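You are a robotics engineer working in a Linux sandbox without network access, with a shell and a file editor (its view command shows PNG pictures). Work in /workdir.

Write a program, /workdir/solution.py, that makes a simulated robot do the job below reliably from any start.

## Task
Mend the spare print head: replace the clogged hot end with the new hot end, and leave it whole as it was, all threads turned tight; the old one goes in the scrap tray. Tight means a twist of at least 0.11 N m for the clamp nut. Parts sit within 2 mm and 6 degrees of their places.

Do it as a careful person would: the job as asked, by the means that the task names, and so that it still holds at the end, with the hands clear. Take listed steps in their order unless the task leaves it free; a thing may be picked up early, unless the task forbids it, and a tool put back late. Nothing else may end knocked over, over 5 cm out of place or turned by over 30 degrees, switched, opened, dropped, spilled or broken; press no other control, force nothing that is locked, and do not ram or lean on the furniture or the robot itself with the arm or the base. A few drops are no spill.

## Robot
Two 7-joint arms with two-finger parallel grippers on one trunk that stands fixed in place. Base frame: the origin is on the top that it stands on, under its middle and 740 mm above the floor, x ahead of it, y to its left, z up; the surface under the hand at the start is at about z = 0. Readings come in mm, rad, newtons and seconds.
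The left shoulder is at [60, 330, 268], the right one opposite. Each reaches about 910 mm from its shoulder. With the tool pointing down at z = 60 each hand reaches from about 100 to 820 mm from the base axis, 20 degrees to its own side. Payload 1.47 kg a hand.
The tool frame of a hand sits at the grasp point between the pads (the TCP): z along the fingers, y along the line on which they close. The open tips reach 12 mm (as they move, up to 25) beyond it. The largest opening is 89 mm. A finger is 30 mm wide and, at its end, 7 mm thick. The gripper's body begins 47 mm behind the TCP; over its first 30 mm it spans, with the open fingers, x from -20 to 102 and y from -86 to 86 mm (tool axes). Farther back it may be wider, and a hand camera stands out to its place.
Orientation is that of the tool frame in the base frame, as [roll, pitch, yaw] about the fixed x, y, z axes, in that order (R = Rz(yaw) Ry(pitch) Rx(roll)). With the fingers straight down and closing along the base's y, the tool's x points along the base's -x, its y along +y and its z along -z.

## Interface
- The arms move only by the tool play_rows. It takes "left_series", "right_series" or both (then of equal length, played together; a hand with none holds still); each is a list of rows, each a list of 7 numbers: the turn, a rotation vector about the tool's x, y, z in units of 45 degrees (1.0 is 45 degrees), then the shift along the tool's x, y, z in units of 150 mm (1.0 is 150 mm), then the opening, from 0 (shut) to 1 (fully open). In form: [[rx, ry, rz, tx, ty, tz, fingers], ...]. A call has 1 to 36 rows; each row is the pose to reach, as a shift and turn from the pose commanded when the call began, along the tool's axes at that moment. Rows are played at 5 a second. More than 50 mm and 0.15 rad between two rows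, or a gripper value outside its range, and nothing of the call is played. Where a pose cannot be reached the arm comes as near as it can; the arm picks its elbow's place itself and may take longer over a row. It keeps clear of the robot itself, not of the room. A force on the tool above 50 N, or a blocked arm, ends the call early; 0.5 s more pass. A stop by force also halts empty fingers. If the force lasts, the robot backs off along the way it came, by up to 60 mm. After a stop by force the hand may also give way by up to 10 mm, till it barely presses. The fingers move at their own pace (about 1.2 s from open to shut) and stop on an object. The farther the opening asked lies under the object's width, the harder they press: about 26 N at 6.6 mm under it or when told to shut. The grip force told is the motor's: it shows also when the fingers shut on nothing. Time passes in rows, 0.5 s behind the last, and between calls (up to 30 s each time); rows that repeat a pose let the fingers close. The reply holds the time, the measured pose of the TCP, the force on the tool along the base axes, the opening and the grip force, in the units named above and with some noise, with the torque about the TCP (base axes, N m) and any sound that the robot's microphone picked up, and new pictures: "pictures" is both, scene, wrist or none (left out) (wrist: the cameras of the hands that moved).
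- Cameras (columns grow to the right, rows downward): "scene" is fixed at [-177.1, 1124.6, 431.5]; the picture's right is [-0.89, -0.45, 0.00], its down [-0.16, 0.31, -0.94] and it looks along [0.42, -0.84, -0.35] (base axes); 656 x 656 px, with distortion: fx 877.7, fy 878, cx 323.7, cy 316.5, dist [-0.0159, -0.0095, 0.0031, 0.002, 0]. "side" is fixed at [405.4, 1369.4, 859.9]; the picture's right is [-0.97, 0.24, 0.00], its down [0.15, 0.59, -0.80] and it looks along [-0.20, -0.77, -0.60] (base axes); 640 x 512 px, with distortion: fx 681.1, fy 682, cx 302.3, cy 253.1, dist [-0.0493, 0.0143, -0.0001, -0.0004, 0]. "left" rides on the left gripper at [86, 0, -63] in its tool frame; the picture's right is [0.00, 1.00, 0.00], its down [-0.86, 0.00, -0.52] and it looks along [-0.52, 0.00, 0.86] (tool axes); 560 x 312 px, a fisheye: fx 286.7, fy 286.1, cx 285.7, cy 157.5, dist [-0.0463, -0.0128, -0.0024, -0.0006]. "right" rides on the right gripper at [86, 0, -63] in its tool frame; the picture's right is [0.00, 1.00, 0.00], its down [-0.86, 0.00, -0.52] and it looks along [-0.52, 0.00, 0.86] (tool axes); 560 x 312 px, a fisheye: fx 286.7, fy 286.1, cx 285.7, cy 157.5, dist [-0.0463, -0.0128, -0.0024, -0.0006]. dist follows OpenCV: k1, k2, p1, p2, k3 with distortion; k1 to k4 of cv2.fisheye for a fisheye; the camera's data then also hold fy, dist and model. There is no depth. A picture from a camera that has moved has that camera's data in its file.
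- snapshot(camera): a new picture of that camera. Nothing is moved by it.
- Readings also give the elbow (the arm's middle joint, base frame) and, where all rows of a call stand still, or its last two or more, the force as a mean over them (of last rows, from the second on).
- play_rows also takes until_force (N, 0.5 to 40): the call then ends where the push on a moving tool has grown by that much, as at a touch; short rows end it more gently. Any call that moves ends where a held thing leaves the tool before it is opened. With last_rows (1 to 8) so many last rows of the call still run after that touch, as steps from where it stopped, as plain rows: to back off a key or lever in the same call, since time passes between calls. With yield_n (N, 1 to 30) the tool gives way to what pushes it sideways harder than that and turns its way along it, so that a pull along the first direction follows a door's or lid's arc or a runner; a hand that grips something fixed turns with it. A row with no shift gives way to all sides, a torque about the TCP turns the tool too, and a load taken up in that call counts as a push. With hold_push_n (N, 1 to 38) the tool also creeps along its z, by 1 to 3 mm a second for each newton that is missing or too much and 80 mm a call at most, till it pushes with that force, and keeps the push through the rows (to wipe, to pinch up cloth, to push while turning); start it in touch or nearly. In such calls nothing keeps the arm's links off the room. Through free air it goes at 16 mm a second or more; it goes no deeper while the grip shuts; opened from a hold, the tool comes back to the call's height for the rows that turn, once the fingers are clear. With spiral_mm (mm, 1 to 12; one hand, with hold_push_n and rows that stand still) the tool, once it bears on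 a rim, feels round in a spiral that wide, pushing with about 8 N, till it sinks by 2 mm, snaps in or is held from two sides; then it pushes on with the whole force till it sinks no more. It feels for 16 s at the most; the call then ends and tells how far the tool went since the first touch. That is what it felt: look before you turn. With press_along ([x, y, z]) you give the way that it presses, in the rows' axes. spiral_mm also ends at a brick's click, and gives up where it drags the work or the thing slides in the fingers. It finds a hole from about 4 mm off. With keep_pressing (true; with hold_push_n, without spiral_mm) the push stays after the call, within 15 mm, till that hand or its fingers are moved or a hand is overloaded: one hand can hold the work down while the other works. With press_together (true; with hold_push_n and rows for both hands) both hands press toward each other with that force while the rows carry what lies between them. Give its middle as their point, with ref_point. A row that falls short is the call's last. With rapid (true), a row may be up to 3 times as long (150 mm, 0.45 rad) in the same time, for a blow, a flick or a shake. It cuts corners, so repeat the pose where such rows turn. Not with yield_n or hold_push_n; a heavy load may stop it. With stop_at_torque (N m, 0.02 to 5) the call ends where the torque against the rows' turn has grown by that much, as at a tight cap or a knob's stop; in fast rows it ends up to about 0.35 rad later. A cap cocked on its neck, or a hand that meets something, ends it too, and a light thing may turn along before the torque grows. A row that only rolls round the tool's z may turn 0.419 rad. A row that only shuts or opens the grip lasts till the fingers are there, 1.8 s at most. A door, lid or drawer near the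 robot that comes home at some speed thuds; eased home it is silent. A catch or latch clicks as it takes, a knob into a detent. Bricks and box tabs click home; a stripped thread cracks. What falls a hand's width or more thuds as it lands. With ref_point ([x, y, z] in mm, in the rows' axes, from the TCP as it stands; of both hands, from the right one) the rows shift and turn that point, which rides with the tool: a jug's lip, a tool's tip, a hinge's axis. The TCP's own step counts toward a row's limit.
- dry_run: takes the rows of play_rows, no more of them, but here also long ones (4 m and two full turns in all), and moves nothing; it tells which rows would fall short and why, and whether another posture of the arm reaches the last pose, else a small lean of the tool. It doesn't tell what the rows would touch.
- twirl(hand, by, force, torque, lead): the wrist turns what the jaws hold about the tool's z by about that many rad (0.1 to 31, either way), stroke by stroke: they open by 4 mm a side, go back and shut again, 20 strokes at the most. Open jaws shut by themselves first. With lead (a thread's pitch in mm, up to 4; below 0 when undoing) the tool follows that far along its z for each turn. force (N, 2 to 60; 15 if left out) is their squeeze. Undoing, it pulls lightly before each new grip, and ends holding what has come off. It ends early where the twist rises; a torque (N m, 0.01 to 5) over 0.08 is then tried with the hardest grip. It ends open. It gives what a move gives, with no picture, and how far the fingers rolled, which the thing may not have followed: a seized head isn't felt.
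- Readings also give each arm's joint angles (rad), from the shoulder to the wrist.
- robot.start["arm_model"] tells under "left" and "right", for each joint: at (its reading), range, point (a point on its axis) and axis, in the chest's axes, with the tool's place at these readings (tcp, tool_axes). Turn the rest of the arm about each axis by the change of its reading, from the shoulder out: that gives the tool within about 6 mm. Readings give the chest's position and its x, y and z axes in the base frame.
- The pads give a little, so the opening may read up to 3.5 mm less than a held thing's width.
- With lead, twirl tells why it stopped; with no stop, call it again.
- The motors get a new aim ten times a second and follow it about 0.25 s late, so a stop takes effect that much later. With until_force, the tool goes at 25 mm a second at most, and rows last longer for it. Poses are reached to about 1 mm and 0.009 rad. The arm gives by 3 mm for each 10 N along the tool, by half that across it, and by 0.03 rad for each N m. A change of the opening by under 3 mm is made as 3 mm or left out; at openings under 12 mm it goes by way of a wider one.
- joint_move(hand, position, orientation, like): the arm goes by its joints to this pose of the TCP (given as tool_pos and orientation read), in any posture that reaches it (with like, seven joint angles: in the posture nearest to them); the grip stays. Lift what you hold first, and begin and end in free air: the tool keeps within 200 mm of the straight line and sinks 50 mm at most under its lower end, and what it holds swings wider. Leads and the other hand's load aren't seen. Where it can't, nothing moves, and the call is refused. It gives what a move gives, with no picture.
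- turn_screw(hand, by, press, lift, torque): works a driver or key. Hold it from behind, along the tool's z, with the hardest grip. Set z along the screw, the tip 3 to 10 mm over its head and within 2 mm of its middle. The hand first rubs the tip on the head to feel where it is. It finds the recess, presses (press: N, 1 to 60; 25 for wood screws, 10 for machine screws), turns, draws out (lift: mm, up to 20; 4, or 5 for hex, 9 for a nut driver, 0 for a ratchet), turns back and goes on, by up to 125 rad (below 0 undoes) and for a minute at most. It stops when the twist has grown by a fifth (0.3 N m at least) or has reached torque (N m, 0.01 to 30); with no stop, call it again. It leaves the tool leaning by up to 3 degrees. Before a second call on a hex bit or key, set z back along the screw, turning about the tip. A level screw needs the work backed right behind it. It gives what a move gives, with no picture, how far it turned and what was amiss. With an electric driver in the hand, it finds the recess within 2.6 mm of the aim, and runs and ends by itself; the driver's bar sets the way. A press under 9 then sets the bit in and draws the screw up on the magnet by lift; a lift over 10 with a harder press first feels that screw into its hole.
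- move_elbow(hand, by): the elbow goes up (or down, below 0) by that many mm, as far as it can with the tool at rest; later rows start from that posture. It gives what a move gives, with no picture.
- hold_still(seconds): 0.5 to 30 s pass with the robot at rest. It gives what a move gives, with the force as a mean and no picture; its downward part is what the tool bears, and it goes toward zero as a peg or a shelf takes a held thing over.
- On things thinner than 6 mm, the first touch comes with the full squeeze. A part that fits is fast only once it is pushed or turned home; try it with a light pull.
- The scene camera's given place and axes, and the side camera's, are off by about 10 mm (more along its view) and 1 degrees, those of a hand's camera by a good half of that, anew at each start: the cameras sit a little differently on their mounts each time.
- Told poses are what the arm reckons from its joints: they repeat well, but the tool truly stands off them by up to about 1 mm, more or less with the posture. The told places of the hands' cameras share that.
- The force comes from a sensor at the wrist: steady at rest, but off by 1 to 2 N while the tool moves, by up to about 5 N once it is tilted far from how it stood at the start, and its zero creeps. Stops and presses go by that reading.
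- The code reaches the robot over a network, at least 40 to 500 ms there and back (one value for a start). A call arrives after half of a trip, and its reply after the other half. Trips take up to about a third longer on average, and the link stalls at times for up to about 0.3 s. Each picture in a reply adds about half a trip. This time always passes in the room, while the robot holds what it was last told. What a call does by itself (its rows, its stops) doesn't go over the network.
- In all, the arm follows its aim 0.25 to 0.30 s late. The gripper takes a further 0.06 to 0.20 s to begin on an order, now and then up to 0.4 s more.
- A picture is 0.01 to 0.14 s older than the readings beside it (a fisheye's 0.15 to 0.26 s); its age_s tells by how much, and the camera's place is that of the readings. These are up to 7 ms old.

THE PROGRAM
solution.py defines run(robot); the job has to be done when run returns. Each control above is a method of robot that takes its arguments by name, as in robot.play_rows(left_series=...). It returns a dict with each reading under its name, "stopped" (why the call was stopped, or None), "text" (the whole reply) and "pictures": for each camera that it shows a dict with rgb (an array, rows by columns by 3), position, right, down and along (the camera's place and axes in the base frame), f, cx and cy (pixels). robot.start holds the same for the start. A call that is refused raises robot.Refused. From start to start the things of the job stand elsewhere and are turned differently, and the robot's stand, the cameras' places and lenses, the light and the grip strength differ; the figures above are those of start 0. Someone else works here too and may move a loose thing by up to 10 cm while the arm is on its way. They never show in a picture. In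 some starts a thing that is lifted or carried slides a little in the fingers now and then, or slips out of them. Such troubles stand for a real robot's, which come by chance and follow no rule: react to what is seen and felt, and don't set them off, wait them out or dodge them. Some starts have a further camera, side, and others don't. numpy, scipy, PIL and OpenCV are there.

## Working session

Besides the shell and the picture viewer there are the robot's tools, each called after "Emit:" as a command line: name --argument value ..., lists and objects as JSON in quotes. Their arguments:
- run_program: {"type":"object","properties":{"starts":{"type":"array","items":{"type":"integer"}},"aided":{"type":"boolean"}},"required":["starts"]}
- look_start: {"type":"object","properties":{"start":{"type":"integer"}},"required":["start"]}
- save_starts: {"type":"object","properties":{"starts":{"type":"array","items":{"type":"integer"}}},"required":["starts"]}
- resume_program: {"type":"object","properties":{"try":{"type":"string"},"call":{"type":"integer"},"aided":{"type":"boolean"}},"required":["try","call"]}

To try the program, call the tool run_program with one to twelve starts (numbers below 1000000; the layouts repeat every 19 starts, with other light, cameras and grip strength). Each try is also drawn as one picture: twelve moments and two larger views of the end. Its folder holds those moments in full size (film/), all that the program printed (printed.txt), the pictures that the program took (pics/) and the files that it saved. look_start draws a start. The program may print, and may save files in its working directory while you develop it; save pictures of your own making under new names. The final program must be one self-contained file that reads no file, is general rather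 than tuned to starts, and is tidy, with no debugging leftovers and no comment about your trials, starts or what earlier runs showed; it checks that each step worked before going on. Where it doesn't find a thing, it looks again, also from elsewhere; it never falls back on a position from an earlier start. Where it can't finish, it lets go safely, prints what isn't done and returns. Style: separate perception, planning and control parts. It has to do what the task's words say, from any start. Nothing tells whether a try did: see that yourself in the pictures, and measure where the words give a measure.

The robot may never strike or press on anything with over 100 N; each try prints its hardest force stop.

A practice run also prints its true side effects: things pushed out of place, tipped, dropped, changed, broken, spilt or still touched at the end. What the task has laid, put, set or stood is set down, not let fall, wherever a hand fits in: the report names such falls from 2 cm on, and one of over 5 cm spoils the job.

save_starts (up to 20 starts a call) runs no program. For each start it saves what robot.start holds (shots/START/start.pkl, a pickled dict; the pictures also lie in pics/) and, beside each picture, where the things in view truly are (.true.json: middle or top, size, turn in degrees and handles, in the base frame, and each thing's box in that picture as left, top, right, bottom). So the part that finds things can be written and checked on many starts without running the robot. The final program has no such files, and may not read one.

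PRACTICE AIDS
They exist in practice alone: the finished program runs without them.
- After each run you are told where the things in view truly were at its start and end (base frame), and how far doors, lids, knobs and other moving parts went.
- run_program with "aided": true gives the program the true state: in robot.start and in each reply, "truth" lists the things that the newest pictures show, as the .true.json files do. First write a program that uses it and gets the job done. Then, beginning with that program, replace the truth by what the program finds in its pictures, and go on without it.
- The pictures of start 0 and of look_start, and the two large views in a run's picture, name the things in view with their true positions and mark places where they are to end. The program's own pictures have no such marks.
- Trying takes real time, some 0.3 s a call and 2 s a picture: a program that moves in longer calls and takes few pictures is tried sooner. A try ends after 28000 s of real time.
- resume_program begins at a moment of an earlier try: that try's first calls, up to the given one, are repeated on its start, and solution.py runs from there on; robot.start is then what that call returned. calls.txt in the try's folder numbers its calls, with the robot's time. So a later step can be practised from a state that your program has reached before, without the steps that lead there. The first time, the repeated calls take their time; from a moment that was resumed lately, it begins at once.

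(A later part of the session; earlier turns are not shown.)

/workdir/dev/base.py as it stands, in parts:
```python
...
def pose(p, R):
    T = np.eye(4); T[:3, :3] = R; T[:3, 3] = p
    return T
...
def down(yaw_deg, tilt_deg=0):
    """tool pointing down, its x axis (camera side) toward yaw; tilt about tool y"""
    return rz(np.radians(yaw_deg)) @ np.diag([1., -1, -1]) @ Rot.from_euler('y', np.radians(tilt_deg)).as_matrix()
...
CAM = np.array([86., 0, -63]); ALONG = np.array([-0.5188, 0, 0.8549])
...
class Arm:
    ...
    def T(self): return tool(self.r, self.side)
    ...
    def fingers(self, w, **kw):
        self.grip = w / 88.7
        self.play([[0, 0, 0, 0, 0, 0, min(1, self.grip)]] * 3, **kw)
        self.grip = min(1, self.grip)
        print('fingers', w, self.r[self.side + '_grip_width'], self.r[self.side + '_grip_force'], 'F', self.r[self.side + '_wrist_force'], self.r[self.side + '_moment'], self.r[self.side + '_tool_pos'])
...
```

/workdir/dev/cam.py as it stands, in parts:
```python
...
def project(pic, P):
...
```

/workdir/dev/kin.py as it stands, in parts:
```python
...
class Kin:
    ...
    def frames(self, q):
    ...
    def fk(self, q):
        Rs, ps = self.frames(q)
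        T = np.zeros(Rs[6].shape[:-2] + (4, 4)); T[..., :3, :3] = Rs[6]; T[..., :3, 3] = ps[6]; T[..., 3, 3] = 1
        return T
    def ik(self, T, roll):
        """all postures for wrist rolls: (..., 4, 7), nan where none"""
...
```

```bash
cd /workdir/dev && cat > ov.py <<'E'
import pickle, numpy as np, cv2
from kin import *; from cam import *
# link index (frame), points, radius
LINKS=[(0,[(0,0,-225),(0,0,0),(0,70,0)],48),
 (1,[(0,85,0),(0,80,95),(0,0,150),(0,0,210)],48),
 (2,[(0,0,-70),(-25,-70,-30),(0,-70,0)],45),
 (3,[(0,0,0),(-77,0,60),(-77,0,230)],45),
 (4,[(0,0,-110),(0,55,-60),(0,55,0)],40),
 (5,[(0,0,0),(-76,0,0),(-76,0,97)],42),
]
LINKS[2]=(2,[(-52,0,-70),(-25,-70,-30),(0,-70,0)],45)
def spheres(k,q):
    Rs,ps=k.frames(q); out=[]
    for i,pts,r in LINKS:
        pts=np.array(pts,float)*[1,k.mirror,1]
        for a,b in zip(pts[:-1],pts[1:]):
            n=int(np.ceil(np.linalg.norm(b-a)/30))
            for t in np.linspace(0,1,n+1): out.append((ps[i]+Rs[i]@(a+(b-a)*t),r,i))
    return out
def draw(im,pic,k,q):
    for c,r,i in spheres(k,q):
        d=(c-pic['position'])@pic['along']
        if d<50: continue
        u=project(pic,c); cv2.circle(im,tuple(np.round(u).astype(int)),int(r*pic['f']/d),[(0,0,255),(0,160,0),(255,0,0),(0,160,255),(255,0,255),(255,200,0)][i],1,cv2.LINE_AA)
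if __name__=='__main__':
    ims=[]
    for i,c in ((12,'scene'),(5,'scene'),(15,'scene'),(2,'side'),(7,'side'),(12,'side')):
        s=pickle.load(open(f'../shots/{i}/start.pkl','rb')); pic=s['pictures'][c]; im=np.ascontiguousarray(pic['rgb'][:,:,::-1])
        for side in('left','right'): draw(im,pic,Kin(s,side),s[side+'_joint angles'])
        o=np.zeros((656,656,3),np.uint8); o[:im.shape[0],:im.shape[1]]=im; ims.append(o)
    cv2.imwrite('../v/a.jpg',np.vstack([np.hstack(ims[:3]),np.hstack(ims[3:])]))
E
python3 ov.py; python3 -c "
import pickle,cv2,numpy as np
ims=[]
for i in range(19):
    s=pickle.load(open(f'../shots/{i}/start.pkl','rb'))
    im=s['pictures']['side']['rgb'][:,:,::-1].copy()
    im=cv2.resize(im,(400,320),interpolation=cv2.INTER_AREA)
    cv2.putText(im,str(i),(5,25),0,1,(0,255,255),2)
    ims.append(im)
ims.append(ims[0]*0)
cv2.imwrite('../v/all_side.jpg',np.vstack([np.hstack(ims[r*5:r*5+5]) for r in range(4)]))
"
```

```text
(no output)
```

View /workdir/v/a.jpg

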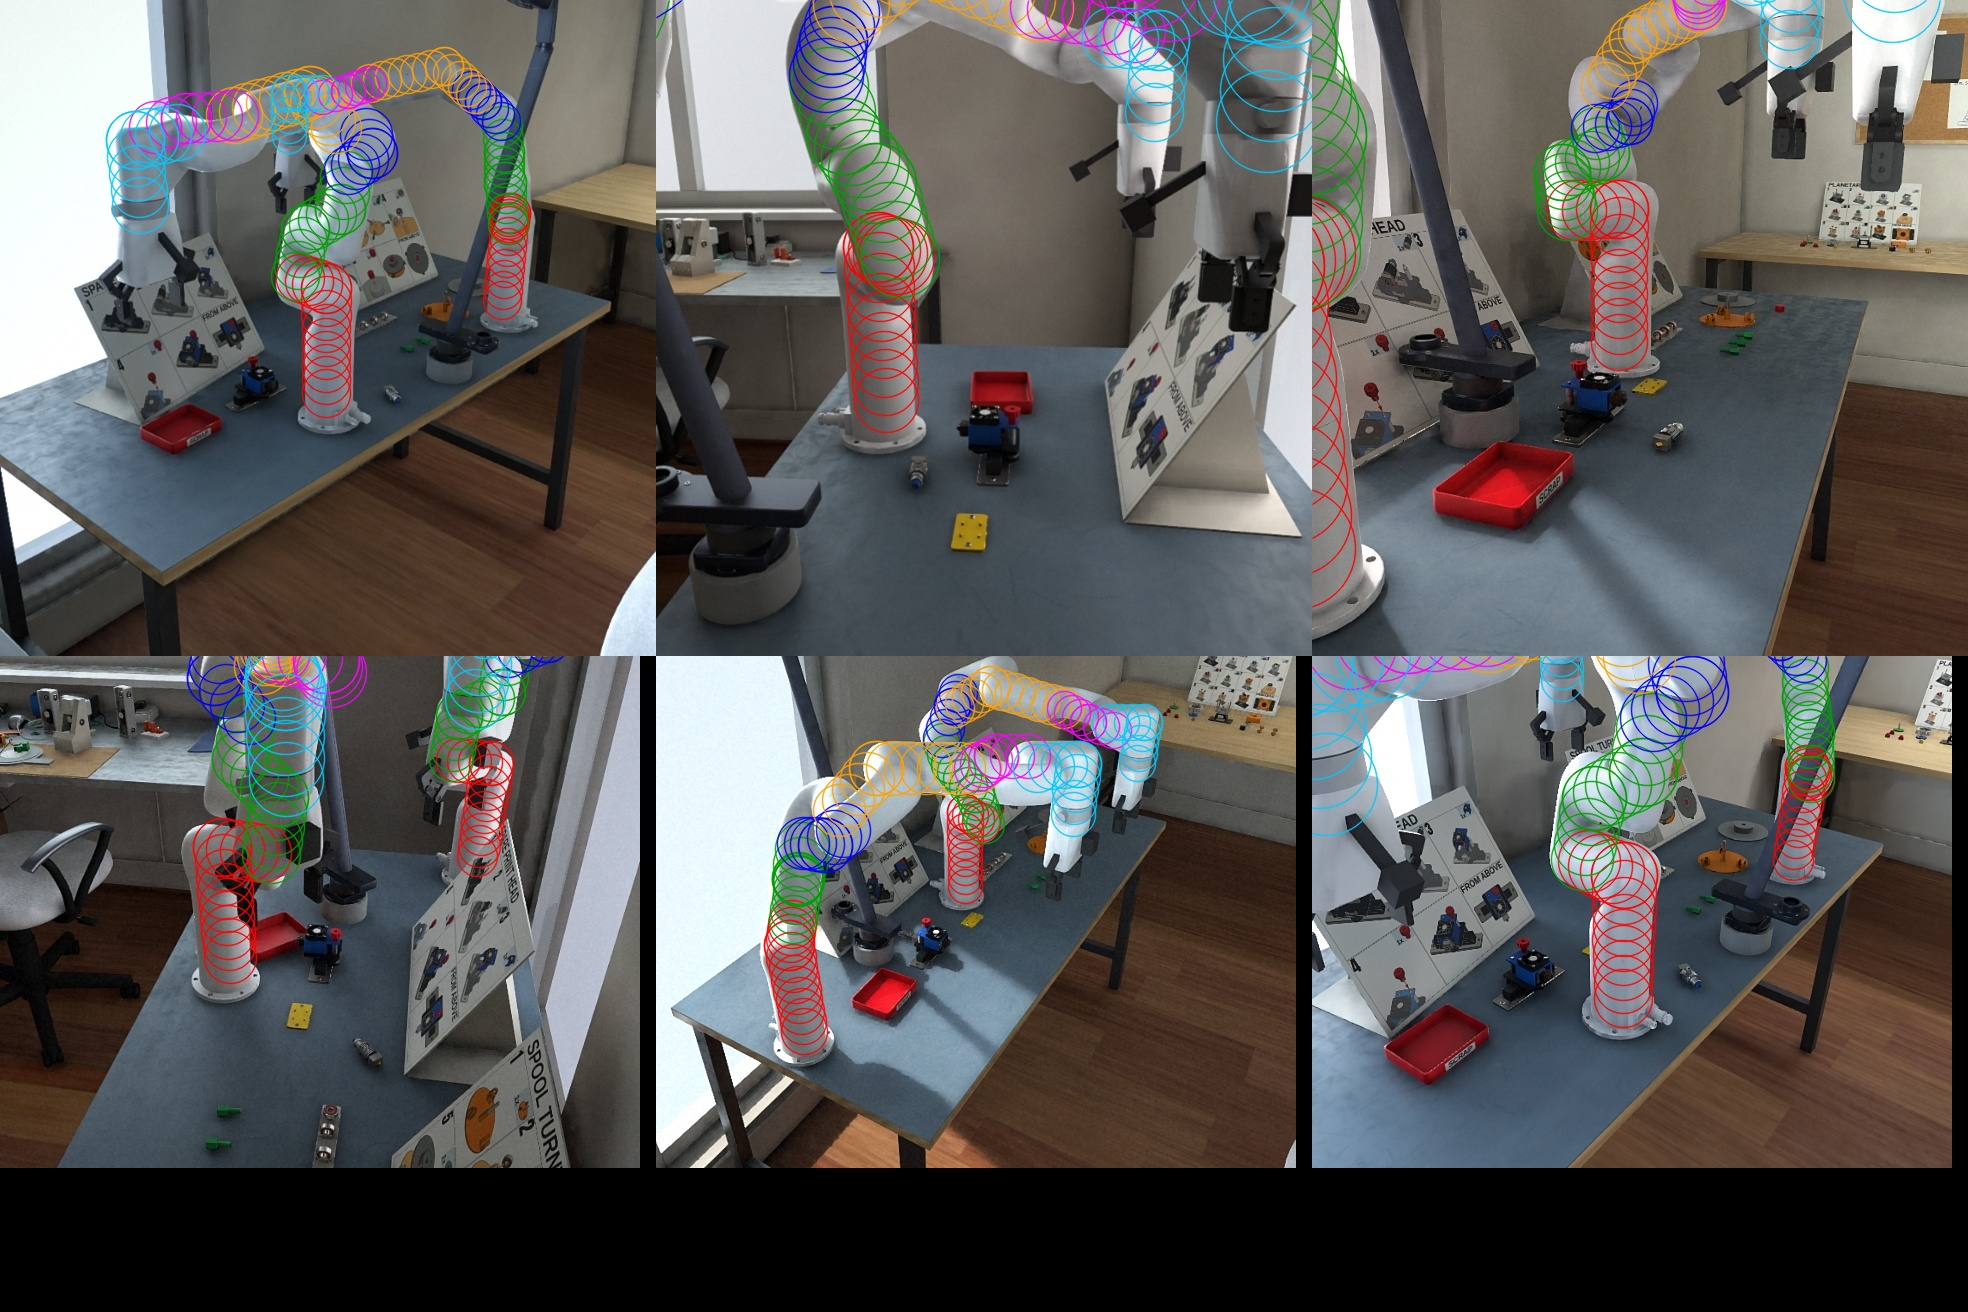

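View /workdir/v/all_side.jpg

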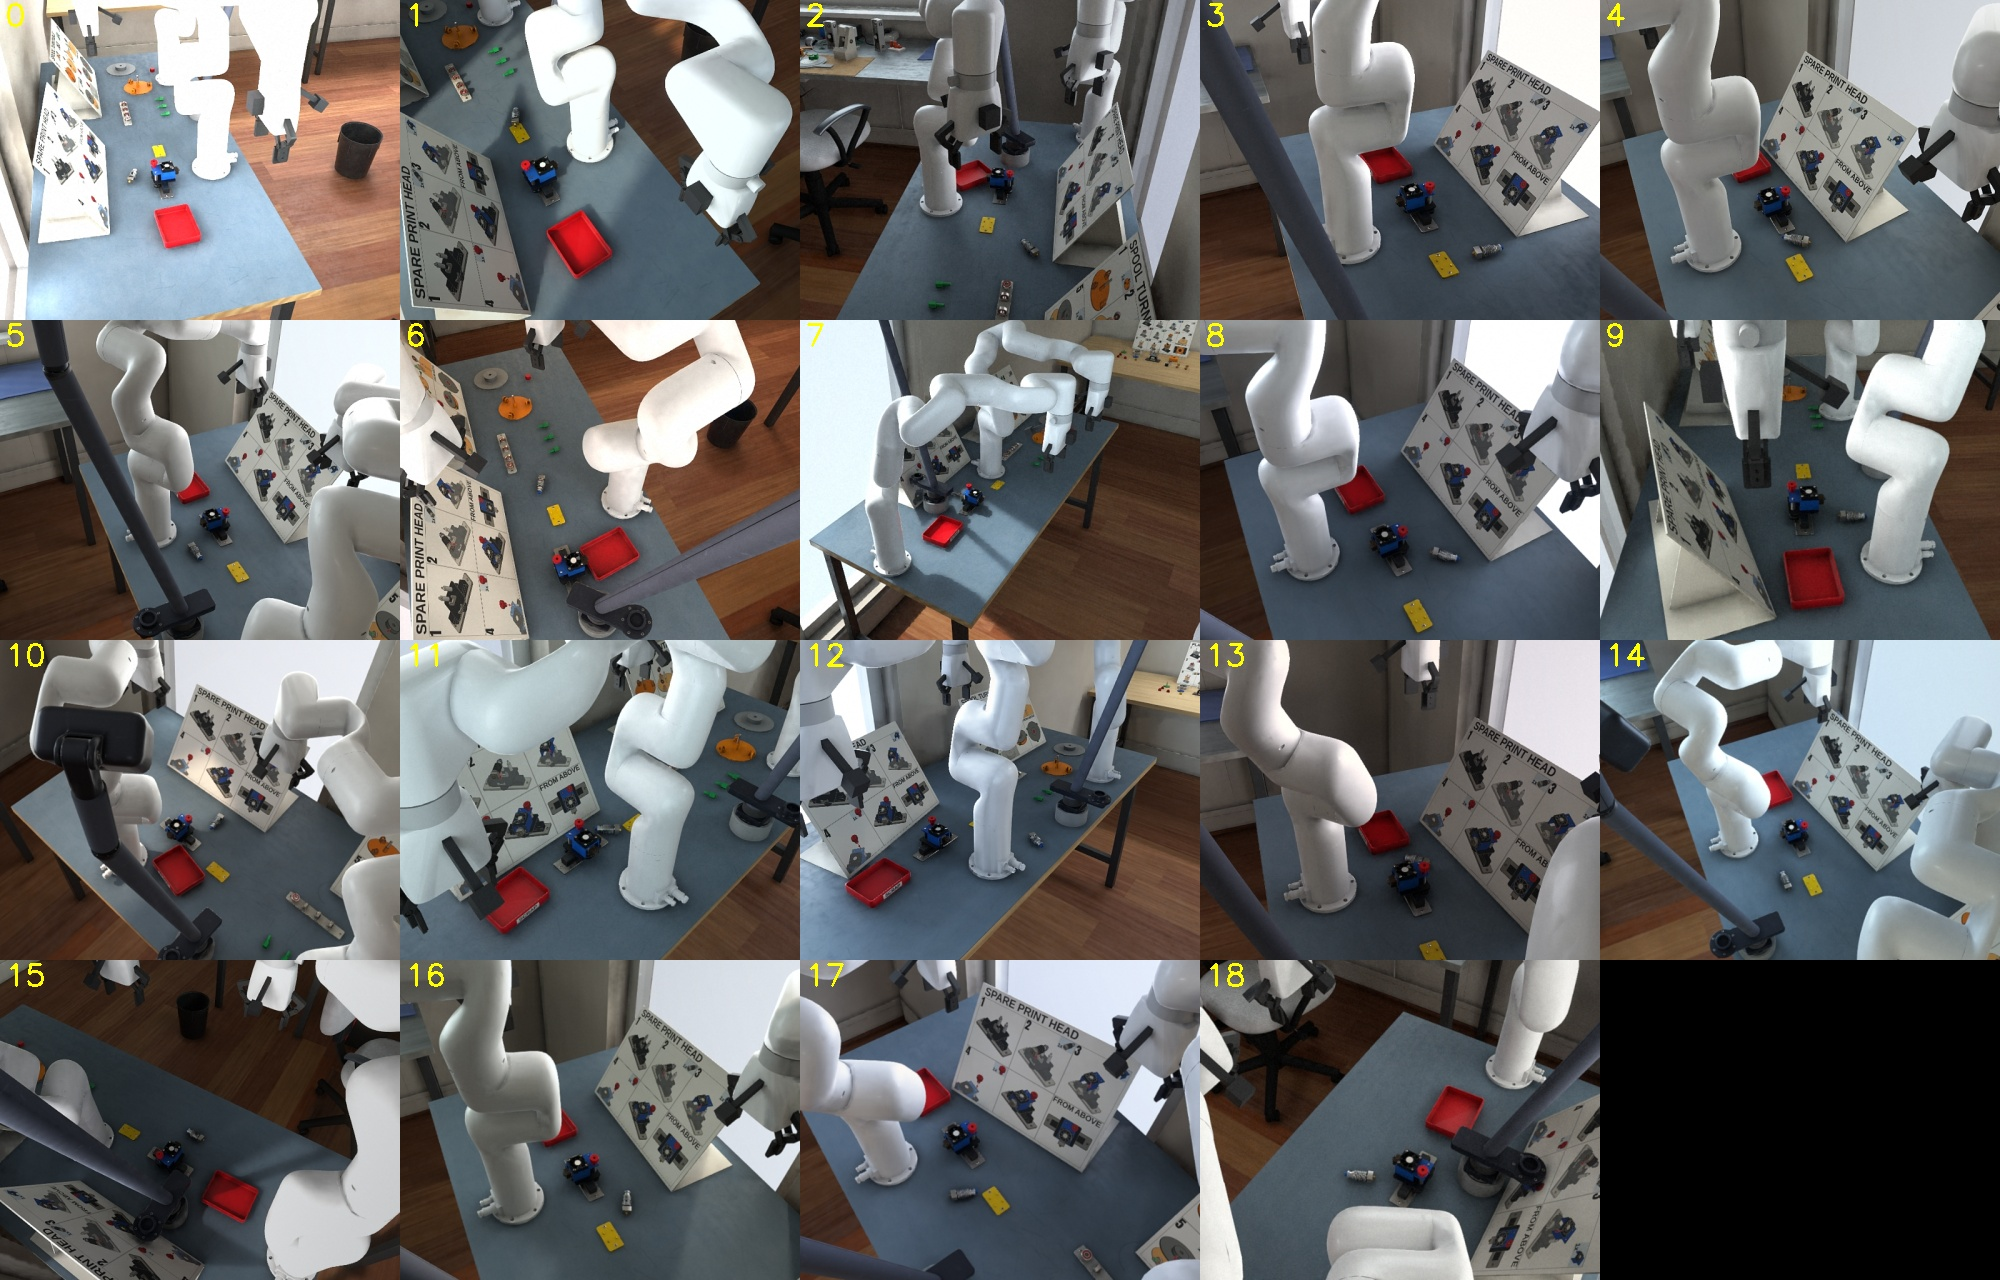

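```bash
cd /workdir/dev && cat >> base.py <<'E'

def jm(a, q, step=0.6, quiet=False):
    k = Kin(a.robot.start if 'arm_model' in a.robot.start else START, a.side); q0 = a.q; q = np.array(q, float)
    n = int(max(1, np.ceil(abs(q - q0).max() / step)))
    for i in range(1, n + 1):
        qi = q0 + (q - q0) * i / n; T = k.fk(qi)
        try:
            a.r = a.robot.joint_move(hand=a.side, position=T[:3, 3].tolist(), orientation=Rot.from_matrix(T[:3, :3]).as_euler('xyz').tolist(), like=qi.tolist())
        except a.robot.Refused as e:
            print('REFUSED', np.round(qi, 2), np.round(T[:3, 3]), e); return False
    if not quiet: print('jm', np.round(q, 2), 'dq', np.round(a.q - q, 3), 'dp', np.round((a.T - T)[:3, 3], 1), a.r['stopped'], 't', a.r['time'])
    return True
def best_ik(a, T, ref=None):
    k = Kin(a.robot.start if 'arm_model' in a.robot.start else START, a.side)
    Q = k.ik(T, np.linspace(-2.9, 2.9, 233)).reshape(-1, 7)
    Q = Q[np.all((Q > k.lo + .1) & (Q < k.hi - .1), 1)]
    if not len(Q): print('no ik', T[:3, 3]); return None
    if ref is None: c = (Q[:, 2] ** 2 + Q[:, 4] ** 2)
    else: c = ((Q - ref) ** 2).sum(1)
    return Q[np.argmin(c)]
def go(a, T, ref=None):
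    q = best_ik(a, T, ref)
    return q is not None and jm(a, q)
START = {'chest position': [0, 0, 268.], 'arm_model': {s: {'point': [[60, m * -330., 0]], 'axis': [[0, 0, m]], 'range': [[-3.05433, 3.05433], [-2.02458, 2.05949], [-3.05433, 3.05433], [-0.05236, 3.15905], [-3.05433, 3.05433], [-1.65806, 3.10669], [-3.05433, 3.05433]]} for s, m in (('left', -1), ('right', 1))}}
E
cat > e2.py <<'E'
def run(robot):
    a = Arm(robot, 'right'); b = Arm(robot, 'left')
    L = []
    def shots(name):
        d = dict(name=name, qa=a.q, qb=b.q, Ta=a.T, Tb=b.T, wa=a.grip, wb=b.grip)
        for c in ('scene', 'side', 'right', 'left'): d[c] = robot.snapshot(camera=c)['pictures'][c]
        L.append(d); pickle.dump(L, open('L.pkl', 'wb'))
    # right camera looks level along +y at the left hand
    Rc = np.array([[1, 0, 0], [0, 0, -1], [0, 1, 0.]]).T          # columns right, down, along
    X = np.array([[0, 1, 0], [-.8549, 0, -.5188], [-.5188, 0, .8549]]).T
    Rc = np.array([[-1, 0, 0], [0, 0, 1], [0, 1, 0.]]).T
    R = Rc @ X.T
    go(a, pose([420, -100, 330], down(270)))
    print(a.r['text'])
    go(a, pose(np.array([420, -100, 380.]) - R @ CAM, R), a.q)
    go(b, pose([420, 330, 280], down(90)))
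    for yaw in (90, 0, -90, -160):
        go(b, pose([420, 330, 280], down(yaw))); shots(f'yaw{yaw}')
    go(b, pose([420, 330, 280], down(-90)))
    b.fingers(20); shots('w20'); b.fingers(44); shots('w44'); b.fingers(88.7)
    go(b, pose([420, 330, 280], down(0)))
    for q in ([0, 0, 0, np.pi / 2, 0, np.pi / 2, 0], [-.8, 0, 0, np.pi / 2, 0, np.pi / 2, 0], [-1.57, 0, 0, np.pi / 2, 0, np.pi / 2, 0], [-1.57, 0, 0, 0.3, 0, np.pi / 2, 0], [0, 0, 0, 0.3, 0, np.pi / 2, 0]):
        jm(b, q); shots('q')
    print(robot.dry_run(left_series=[[0, 0, 0, 0, 0, 3, 1]]))
E
cat kin.py base.py e2.py > ../solution.py
```

```text
(no output)
```

Emit:
run_program --starts '[7]'

```text
start 7: the program ran to its end; ended at 72 s after 87 calls; force stops 0; side effects: none; picture: runs/003_start7/film.png
truly, at the start (base frame, mm): new hot end middle [40.0, 95.0, 11.0], turned 95.0 degrees; fan shroud middle [122.0, 80.0, 50.0], turned 90.0 degrees; clamp nut middle [97.0, 94.0, 70.0], turned 90.0 degrees; clogged hot end middle [141.0, 80.0, 44.0], turned 90.0 degrees; scrap top [120.0, -120.0, 4.0], turned 93.0 degrees; axle pin middle [209.0, 480.0, 7.0], turned 10.0 degrees; axle pin middle [209.0, 540.0, 7.0], turned 5.0 degrees; axle pin middle [209.0, 600.0, 7.0], turned 0.0 degrees
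truly, at the end (base frame, mm): new hot end middle [40.0, 95.0, 11.0], turned 95.0 degrees; fan shroud middle [122.0, 80.0, 50.0], turned 90.0 degrees; clamp nut middle [97.0, 94.0, 70.0], turned 90.0 degrees; clogged hot end middle [141.0, 80.0, 44.0], turned 90.0 degrees; scrap top [120.0, -120.0, 4.0], turned 93.0 degrees
e: 0.1
right_joint angles: [0.531, -0.175, 0.037, 1.936, 0.002, 1.382, 2.14]
right_elbow: [60.1, -327.9, 566.1]
chest position: [-0.1, 0.1, 268.0]
chest axes: [[1.0, 0.0, 0.0], [0.0, 1.0, 0.0], [0.0, 0.0, 1.0]]
jm [ 0.62 -0.33 -0.18  2.16  1.02  1.05  1.57] dq [-0.019 -0.001  0.018  0.002  0.007  0.001 -0.002] dp [-0.5  0.3 -0. ] None t 14.7
jm [ 0.01 -0.4  -0.01  2.28 -0.    1.26  1.57] dq [-0.015 -0.     0.015  0.003  0.001 -0.001 -0.001] dp [-0.5  0.  -0.5] None t 17.7
jm [ 0.01 -0.4  -0.01  2.28 -0.    1.26  1.57] dq [-0.017 -0.     0.015  0.001  0.002 -0.001  0.001] dp [-0.2  0.2 -0.2] None t 18.6
jm [-0.   -0.4   0.    2.28  0.    1.26  0.  ] dq [ 0.022 -0.001 -0.018  0.003 -0.009 -0.002  0.01 ] dp [ 0.1 -0.1  0.3] None t 23.7
jm [-0.01 -0.4   0.01  2.28  0.    1.26 -1.58] dq [ 0.007 -0.001 -0.009  0.004 -0.002 -0.002  0.001] dp [-0.4  0.2 -0.3] None t 28.9
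jm [-0.02 -0.4   0.02  2.28  0.01  1.26 -2.8 ] dq [ 0.003  0.002 -0.003 -0.001  0.002  0.001  0.   ] dp [-0.  -0.2  0.1] None t 33.7
jm [-0.01 -0.4   0.01  2.28  0.    1.26 -1.58] dq [ 0.004 -0.    -0.003  0.003  0.    -0.002  0.002] dp [-0.  -0.3 -0.5] None t 38.5
fingers 20 20.1 0.1 F [0.0, -0.2, 0.2] [0.01, 0.0, 0.0] [419.9, 329.7, 280.0]
fingers 44 44.0 0.1 F [0.1, -0.2, 0.0] [0.01, 0.03, -0.01] [419.9, 329.8, 279.9]
fingers 88.7 88.7 0.1 F [0.0, -0.3, -0.1] [0.03, 0.01, -0.01] [419.9, 329.8, 279.8]
jm [-0.   -0.4   0.    2.28  0.    1.26  0.  ] dq [-0.023 -0.     0.02  -0.001  0.009 -0.001 -0.007] dp [0.2 0.1 0.2] None t 50.6
jm [0.   0.   0.   1.57 0.   1.57 0.  ] dq [-0.024  0.     0.023 -0.002  0.     0.    -0.002] dp [0.2 0.2 0.4] None t 53.1
jm [-0.8   0.    0.    1.57  0.    1.57  0.  ] dq [ 0.376  0.005 -0.38  -0.005  0.005  0.005 -0.009] dp [0.1 0.3 0. ] None t 57.0
jm [-1.57  0.    0.    1.57  0.    1.57  0.  ] dq [ 0.762  0.005 -0.766 -0.004  0.005  0.003 -0.005] dp [-0.7  0.1  0.2] None t 61.4
jm [-1.57  0.    0.    0.3   0.    1.57  0.  ] dq [ 0.804 -0.012 -0.742  0.016 -0.063 -0.007  0.01 ] dp [ 0.2 -0.3  0.4] None t 66.6
jm [0.   0.   0.   0.3  0.   1.57 0.  ] dq [-0.021  0.     0.019 -0.003  0.     0.002 -0.003] dp [-1.   0.3  0.6] None t 71.0
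{'stopped': None, 'text': 'left hand would fall short: row 1 (row 1: the arm is stretched; short by 210.0 mm and 0.0 rad; no clear posture reaches the last pose from here)', 'left hand would fall short': 'row 1 (row 1: the arm is stretched; short by 210.0 mm and 0.0 rad; no clear posture reaches the last pose from here)', 'pictures': {}}
```

```bash
cd /workdir/dev && cat > rect.py <<'E'
import numpy as np, cv2
from cam import *
def rect(pic,O,U,V,ur,vr,s=2.0,grid=20,gamma=0.7,lab=2):
    u=np.arange(ur[0],ur[1],1/s); v=np.arange(vr[0],vr[1],1/s)
    P=np.array(O)+u[None,:,None]*np.array(U)+v[:,None,None]*np.array(V)
    uv=project(pic,P).astype(np.float32)
    im=cv2.remap(pic['rgb'][:,:,::-1],uv[...,0],uv[...,1],cv2.INTER_CUBIC)
    im=(255*(im/255.)**gamma).astype(np.uint8); o=im.copy()
    if grid:
        for g in np.arange(np.ceil(ur[0]/grid)*grid,ur[1],grid): cv2.line(o,(int((g-ur[0])*s),0),(int((g-ur[0])*s),9999),(0,255,255) if g else (0,0,255))
        for g in np.arange(np.ceil(vr[0]/grid)*grid,vr[1],grid): cv2.line(o,(0,int((g-vr[0])*s)),(9999,int((g-vr[0])*s)),(0,255,255) if g else (0,0,255))
        im=cv2.addWeighted(im,.65,o,.35,0)
        for g in np.arange(np.ceil(ur[0]/grid/lab)*grid*lab,ur[1],grid*lab): cv2.putText(im,'%g'%g,(int((g-ur[0])*s)+1,12),0,.42,(0,0,255))
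        for g in np.arange(np.ceil(vr[0]/grid/lab)*grid*lab,vr[1],grid*lab): cv2.putText(im,'%g'%g,(1,int((g-vr[0])*s)-1),0,.42,(0,0,255))
    return im
E
python3 - <<'E'
import pickle
from rect import *
L=pickle.load(open('../runs/003_start7/L.pkl','rb'))
ims=[]
for d in L[:6]:
    T=d['Tb']; U=T[:3,0] if abs(T[0,0])>abs(T[0,1]) else T[:3,1]
    ims.append(rect(d['right'],T[:3,3],U,T[:3,2],(-160,160),(-320,40)))
cv2.imwrite('../v/a.jpg',np.vstack([np.hstack(ims[:3]),np.hstack(ims[3:])]))
E
```

```text
(no output)
```

View /workdir/v/a.jpg

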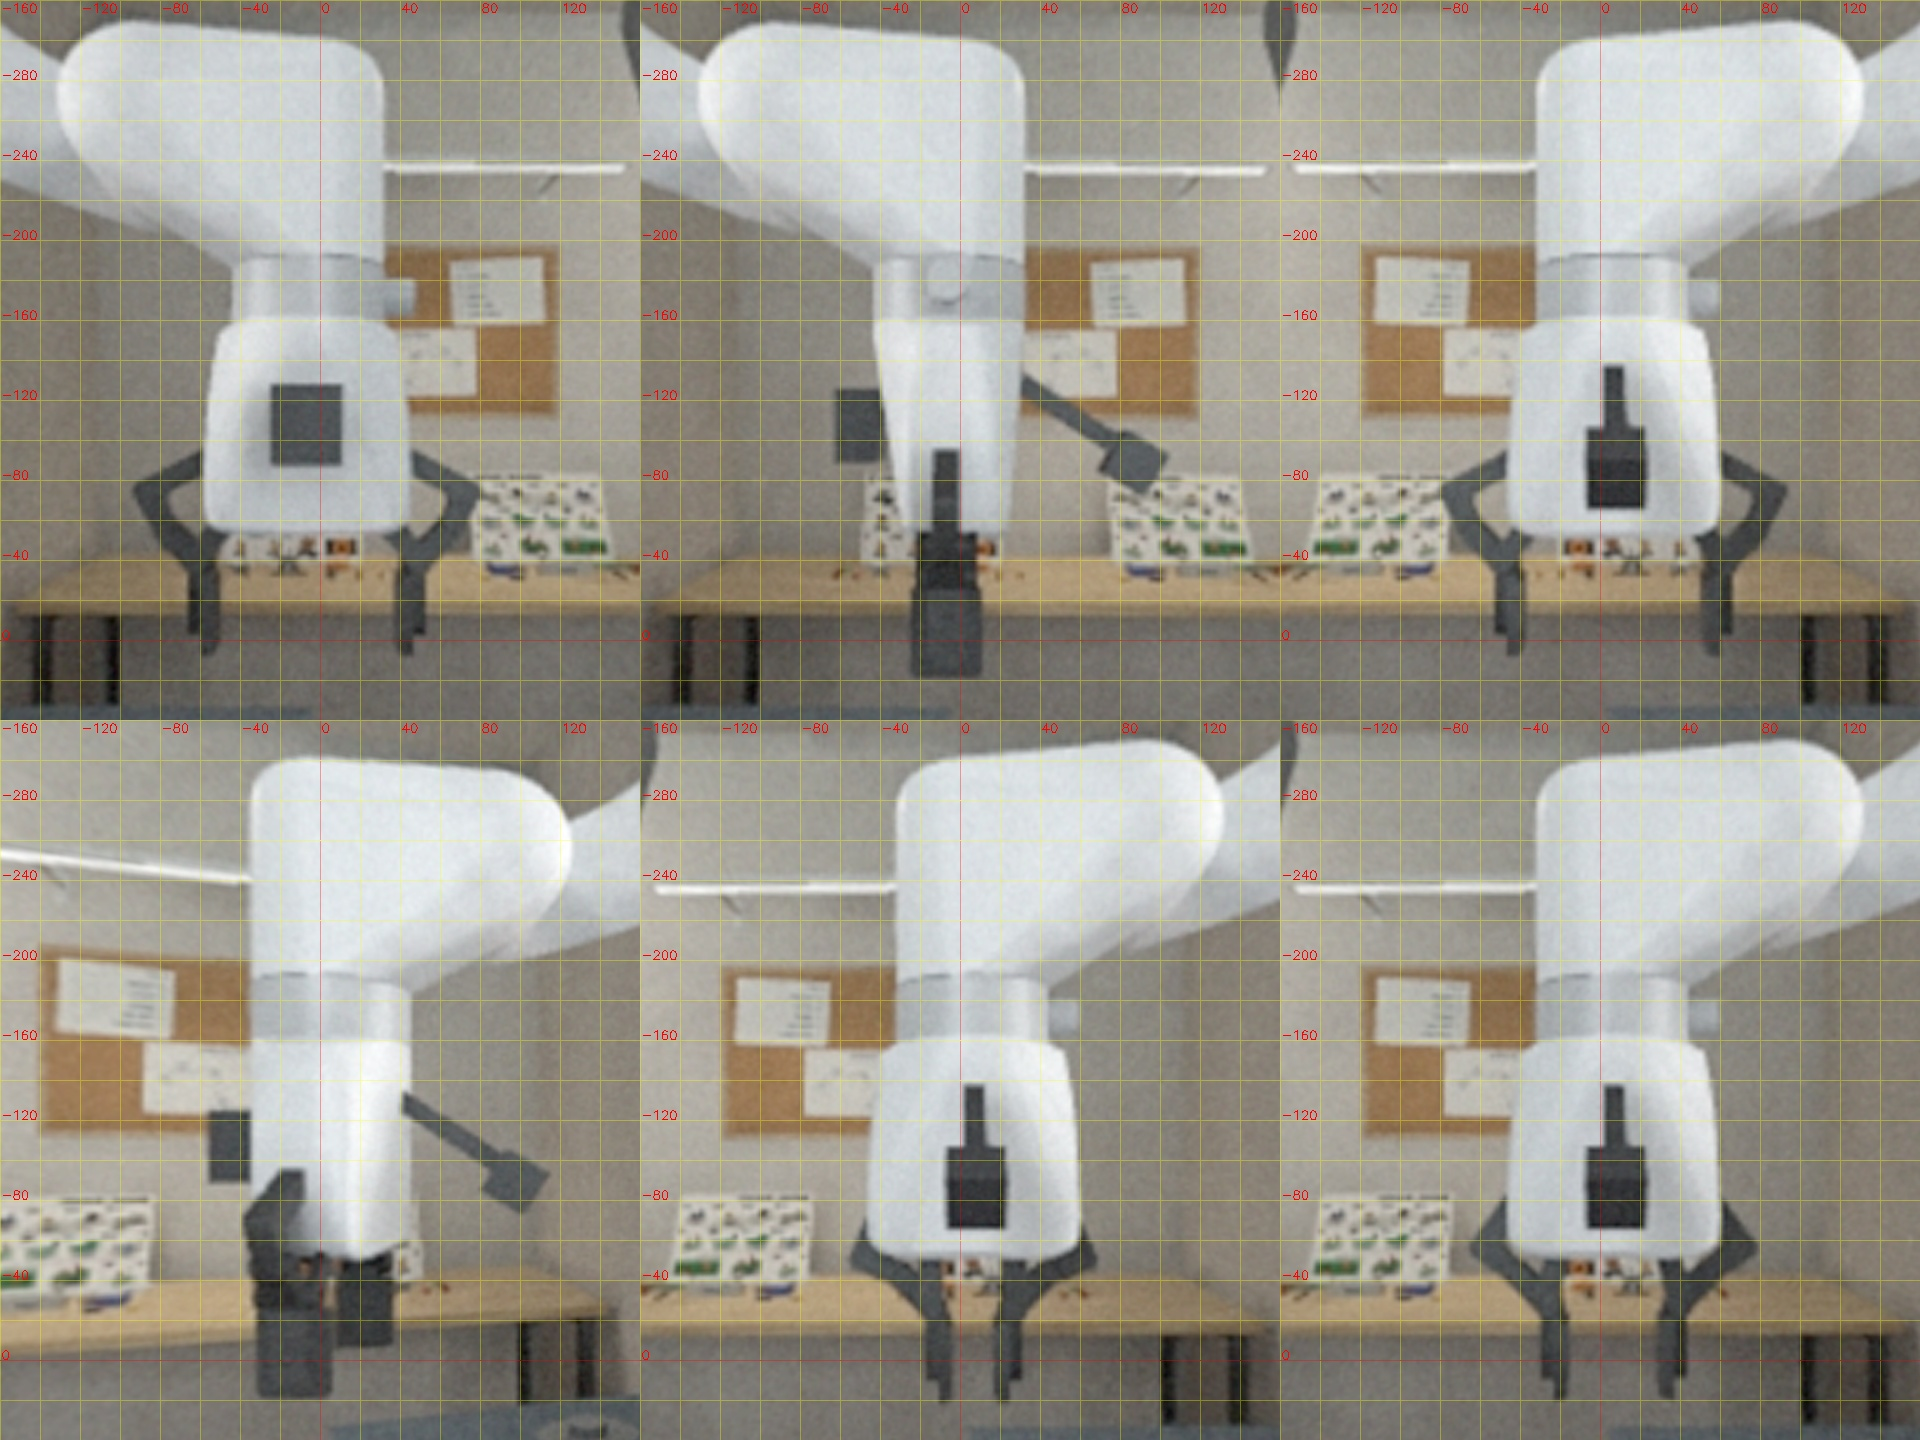

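```bash
cd /workdir/dev && python3 - <<'E'
import pickle
from rect import *; from ov import *; from base import START
L=pickle.load(open('../runs/003_start7/L.pkl','rb'))
ims=[]
for d in L[6:]+[L[0]]:
    print(d['qb'],d['qa'])
    im=np.ascontiguousarray(d['side']['rgb'][:,:,::-1])
    pic=dict(d['side']); 
    s=2; im=cv2.resize(im[:400,100:480],None,fx=1.7,fy=1.7,interpolation=cv2.INTER_CUBIC)
    ims.append(im)
cv2.imwrite('../v/a.jpg',np.vstack([np.hstack(ims[:3]),np.hstack(ims[3:])]))
E
```

```text
[-0.024  0.     0.023  1.569  0.     1.571 -0.002] [ 0.6   -0.332 -0.166  2.159  1.031  1.047  1.573]
[-0.424  0.005 -0.38   1.566  0.005  1.576 -0.009] [ 0.6   -0.332 -0.166  2.159  1.031  1.047  1.573]
[-0.808  0.005 -0.766  1.567  0.005  1.574 -0.005] [ 0.6   -0.332 -0.166  2.159  1.031  1.047  1.573]
[-0.766 -0.012 -0.742  0.316 -0.063  1.564  0.01 ] [ 0.6   -0.332 -0.166  2.159  1.031  1.047  1.573]
[-0.021  0.     0.019  0.297  0.     1.573 -0.003] [ 0.6   -0.332 -0.166  2.159  1.031  1.047  1.573]
[-5.000e-03 -4.000e-01  5.000e-03  2.283e+00 -2.000e-03  1.258e+00
  1.576e+00] [ 0.6   -0.332 -0.166  2.159  1.031  1.047  1.573]
```

View /workdir/v/a.jpg

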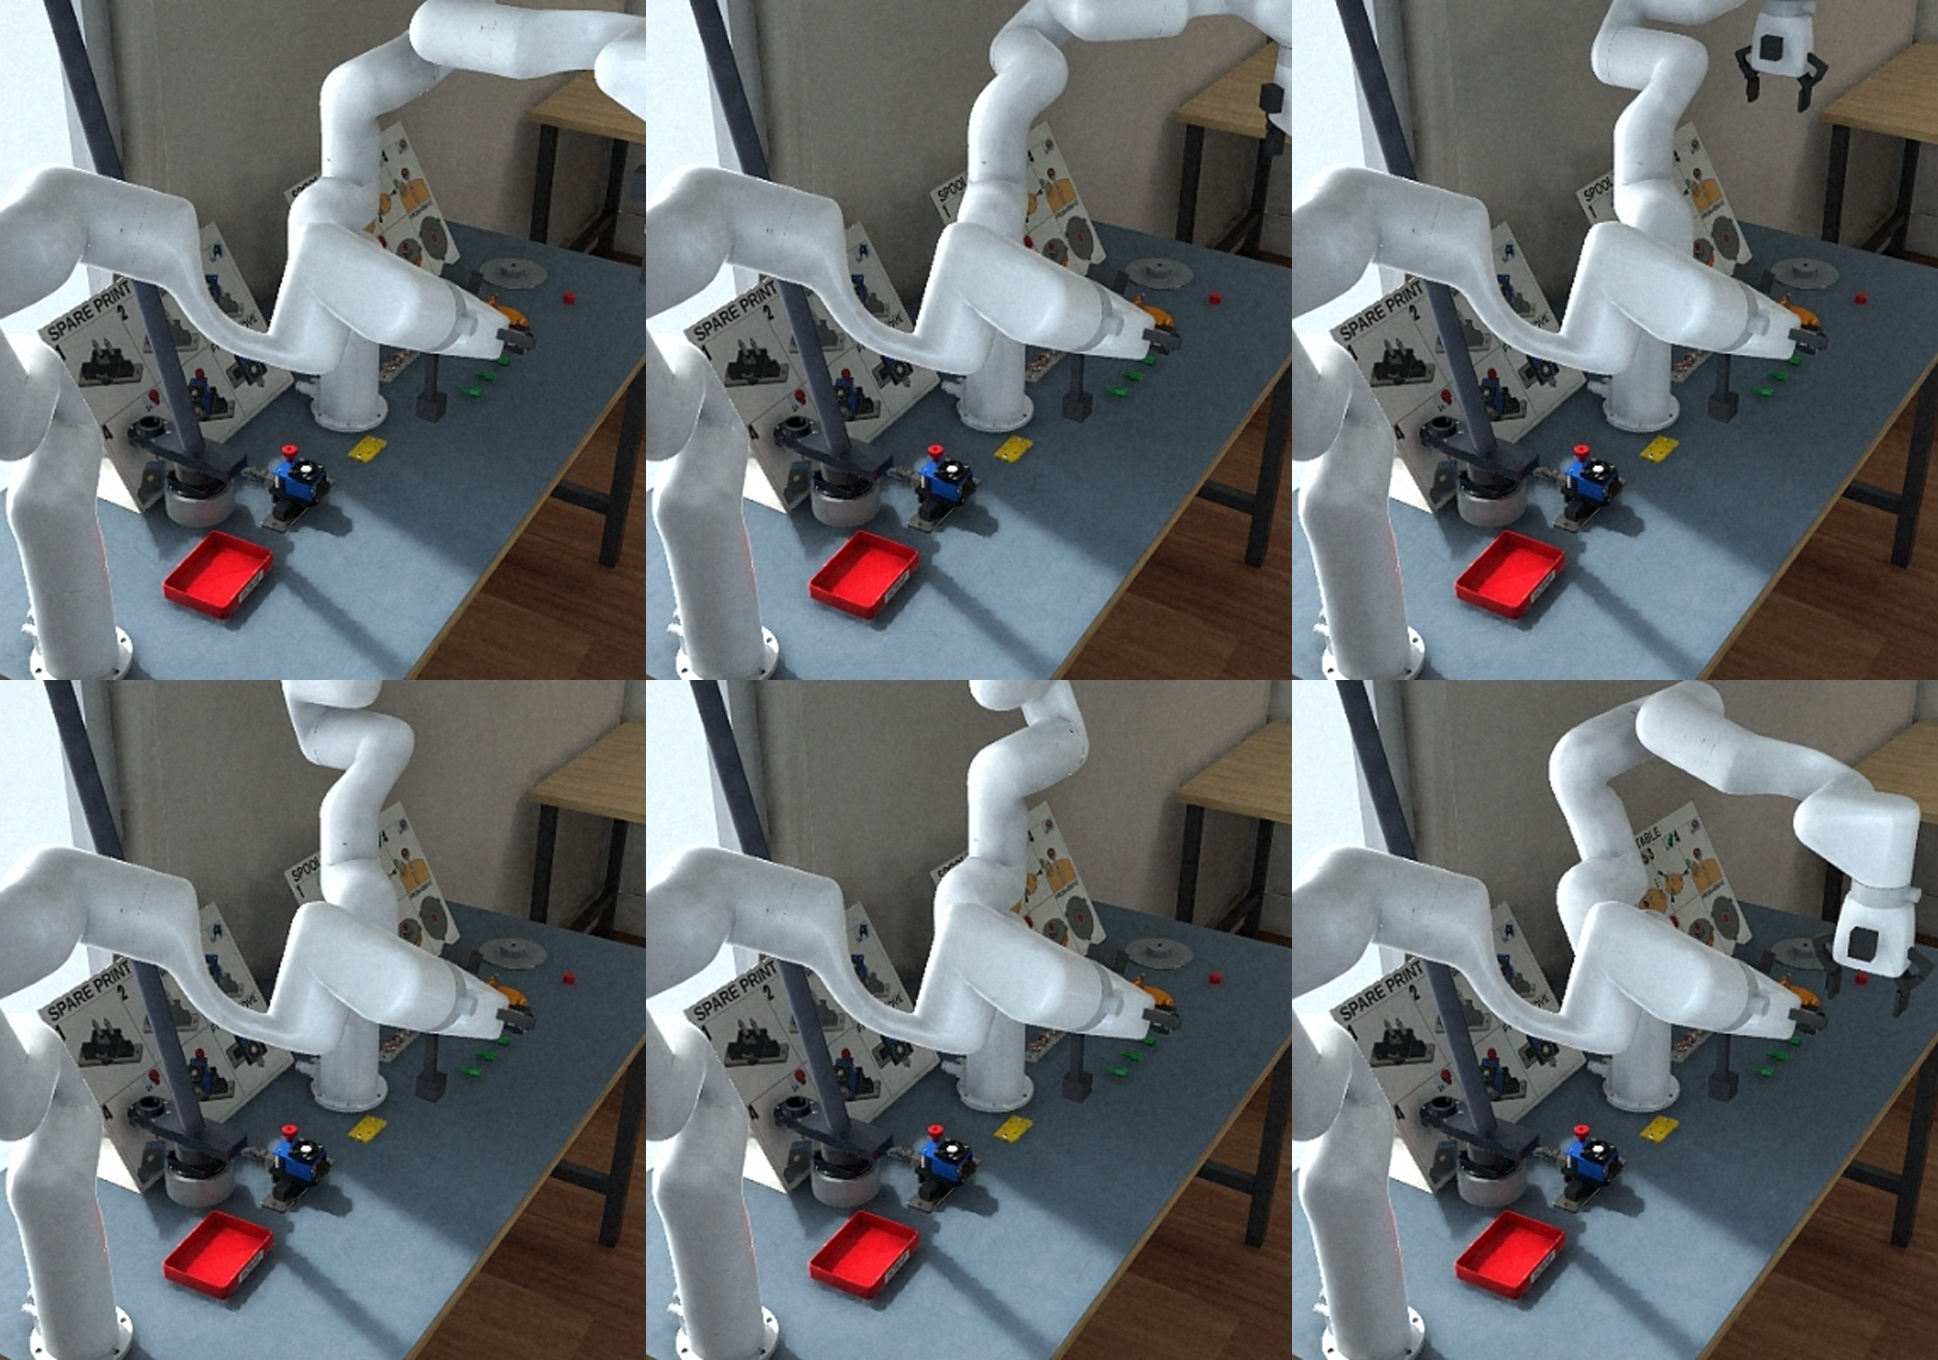

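```bash
cd /workdir/dev && cat > e3.py <<'E'
def run(robot):
    a = Arm(robot, 'right'); b = Arm(robot, 'left')
    L = []
    def shots(name, cams=('right',)):
        d = dict(name=name, qa=a.q, qb=b.q, Ta=a.T, Tb=b.T, wa=a.grip, wb=b.grip)
        for c in cams: d[c] = robot.snapshot(camera=c)['pictures'][c]
        L.append(d); pickle.dump(L, open('L.pkl', 'wb'))
    X = np.array([[0, 1, 0], [-.8549, 0, -.5188], [-.5188, 0, .8549]]).T
    def look(p, t, up=1):
        al = np.array(t, float) - p; al /= np.linalg.norm(al)
        r = np.array([0, 0, up * 1.]); r -= al * (r @ al); r /= np.linalg.norm(r)
        R = np.array([r, np.cross(al, r), al]).T @ X.T
        return pose(np.array(p) - R @ CAM, R)
    p = np.array([400., -150, 520])
    go(a, pose([420, -100, 400], down(270)))
    go(a, look(p, [60, 330, 520]), a.q)
    ang = np.arctan2(330 + 150, 60 - 400)
    jm(b, [0, -.3, 0, 1.57, 0, 1.57, 0])
    for d in (-np.pi / 2, 0):
        for q4, q6 in ((.12, 1.57), (1.57, 1.57)):
            jm(b, [-(ang + d), -.12, 0, q4, 0, q6, 0]); shots('q')
    go(a, look(np.array([350., 0, 350]), [0, 0, 350]), a.q); shots('mast')
    go(a, pose([420, -100, 400], down(270)))
    go(a, pose([190, -60, 200], down(0))); shots('mast')
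    go(a, pose([150, -150, 200], down(-45))); shots('mast')
    go(a, pose([420, -100, 400], down(270)))
    go(b, pose([300, 330, 400], down(0)))
    go(b, pose([150, 150, 200], down(45))); shots('mast', ['left'])
    go(b, pose([150, 150, 300], down(45))); 
    go(b, look(np.array([0., 250, 250]), [0, 0, 250], -1), b.q); shots('mast', ['left'])
E
cat kin.py base.py e3.py > ../solution.py
```

```text
(no output)
```

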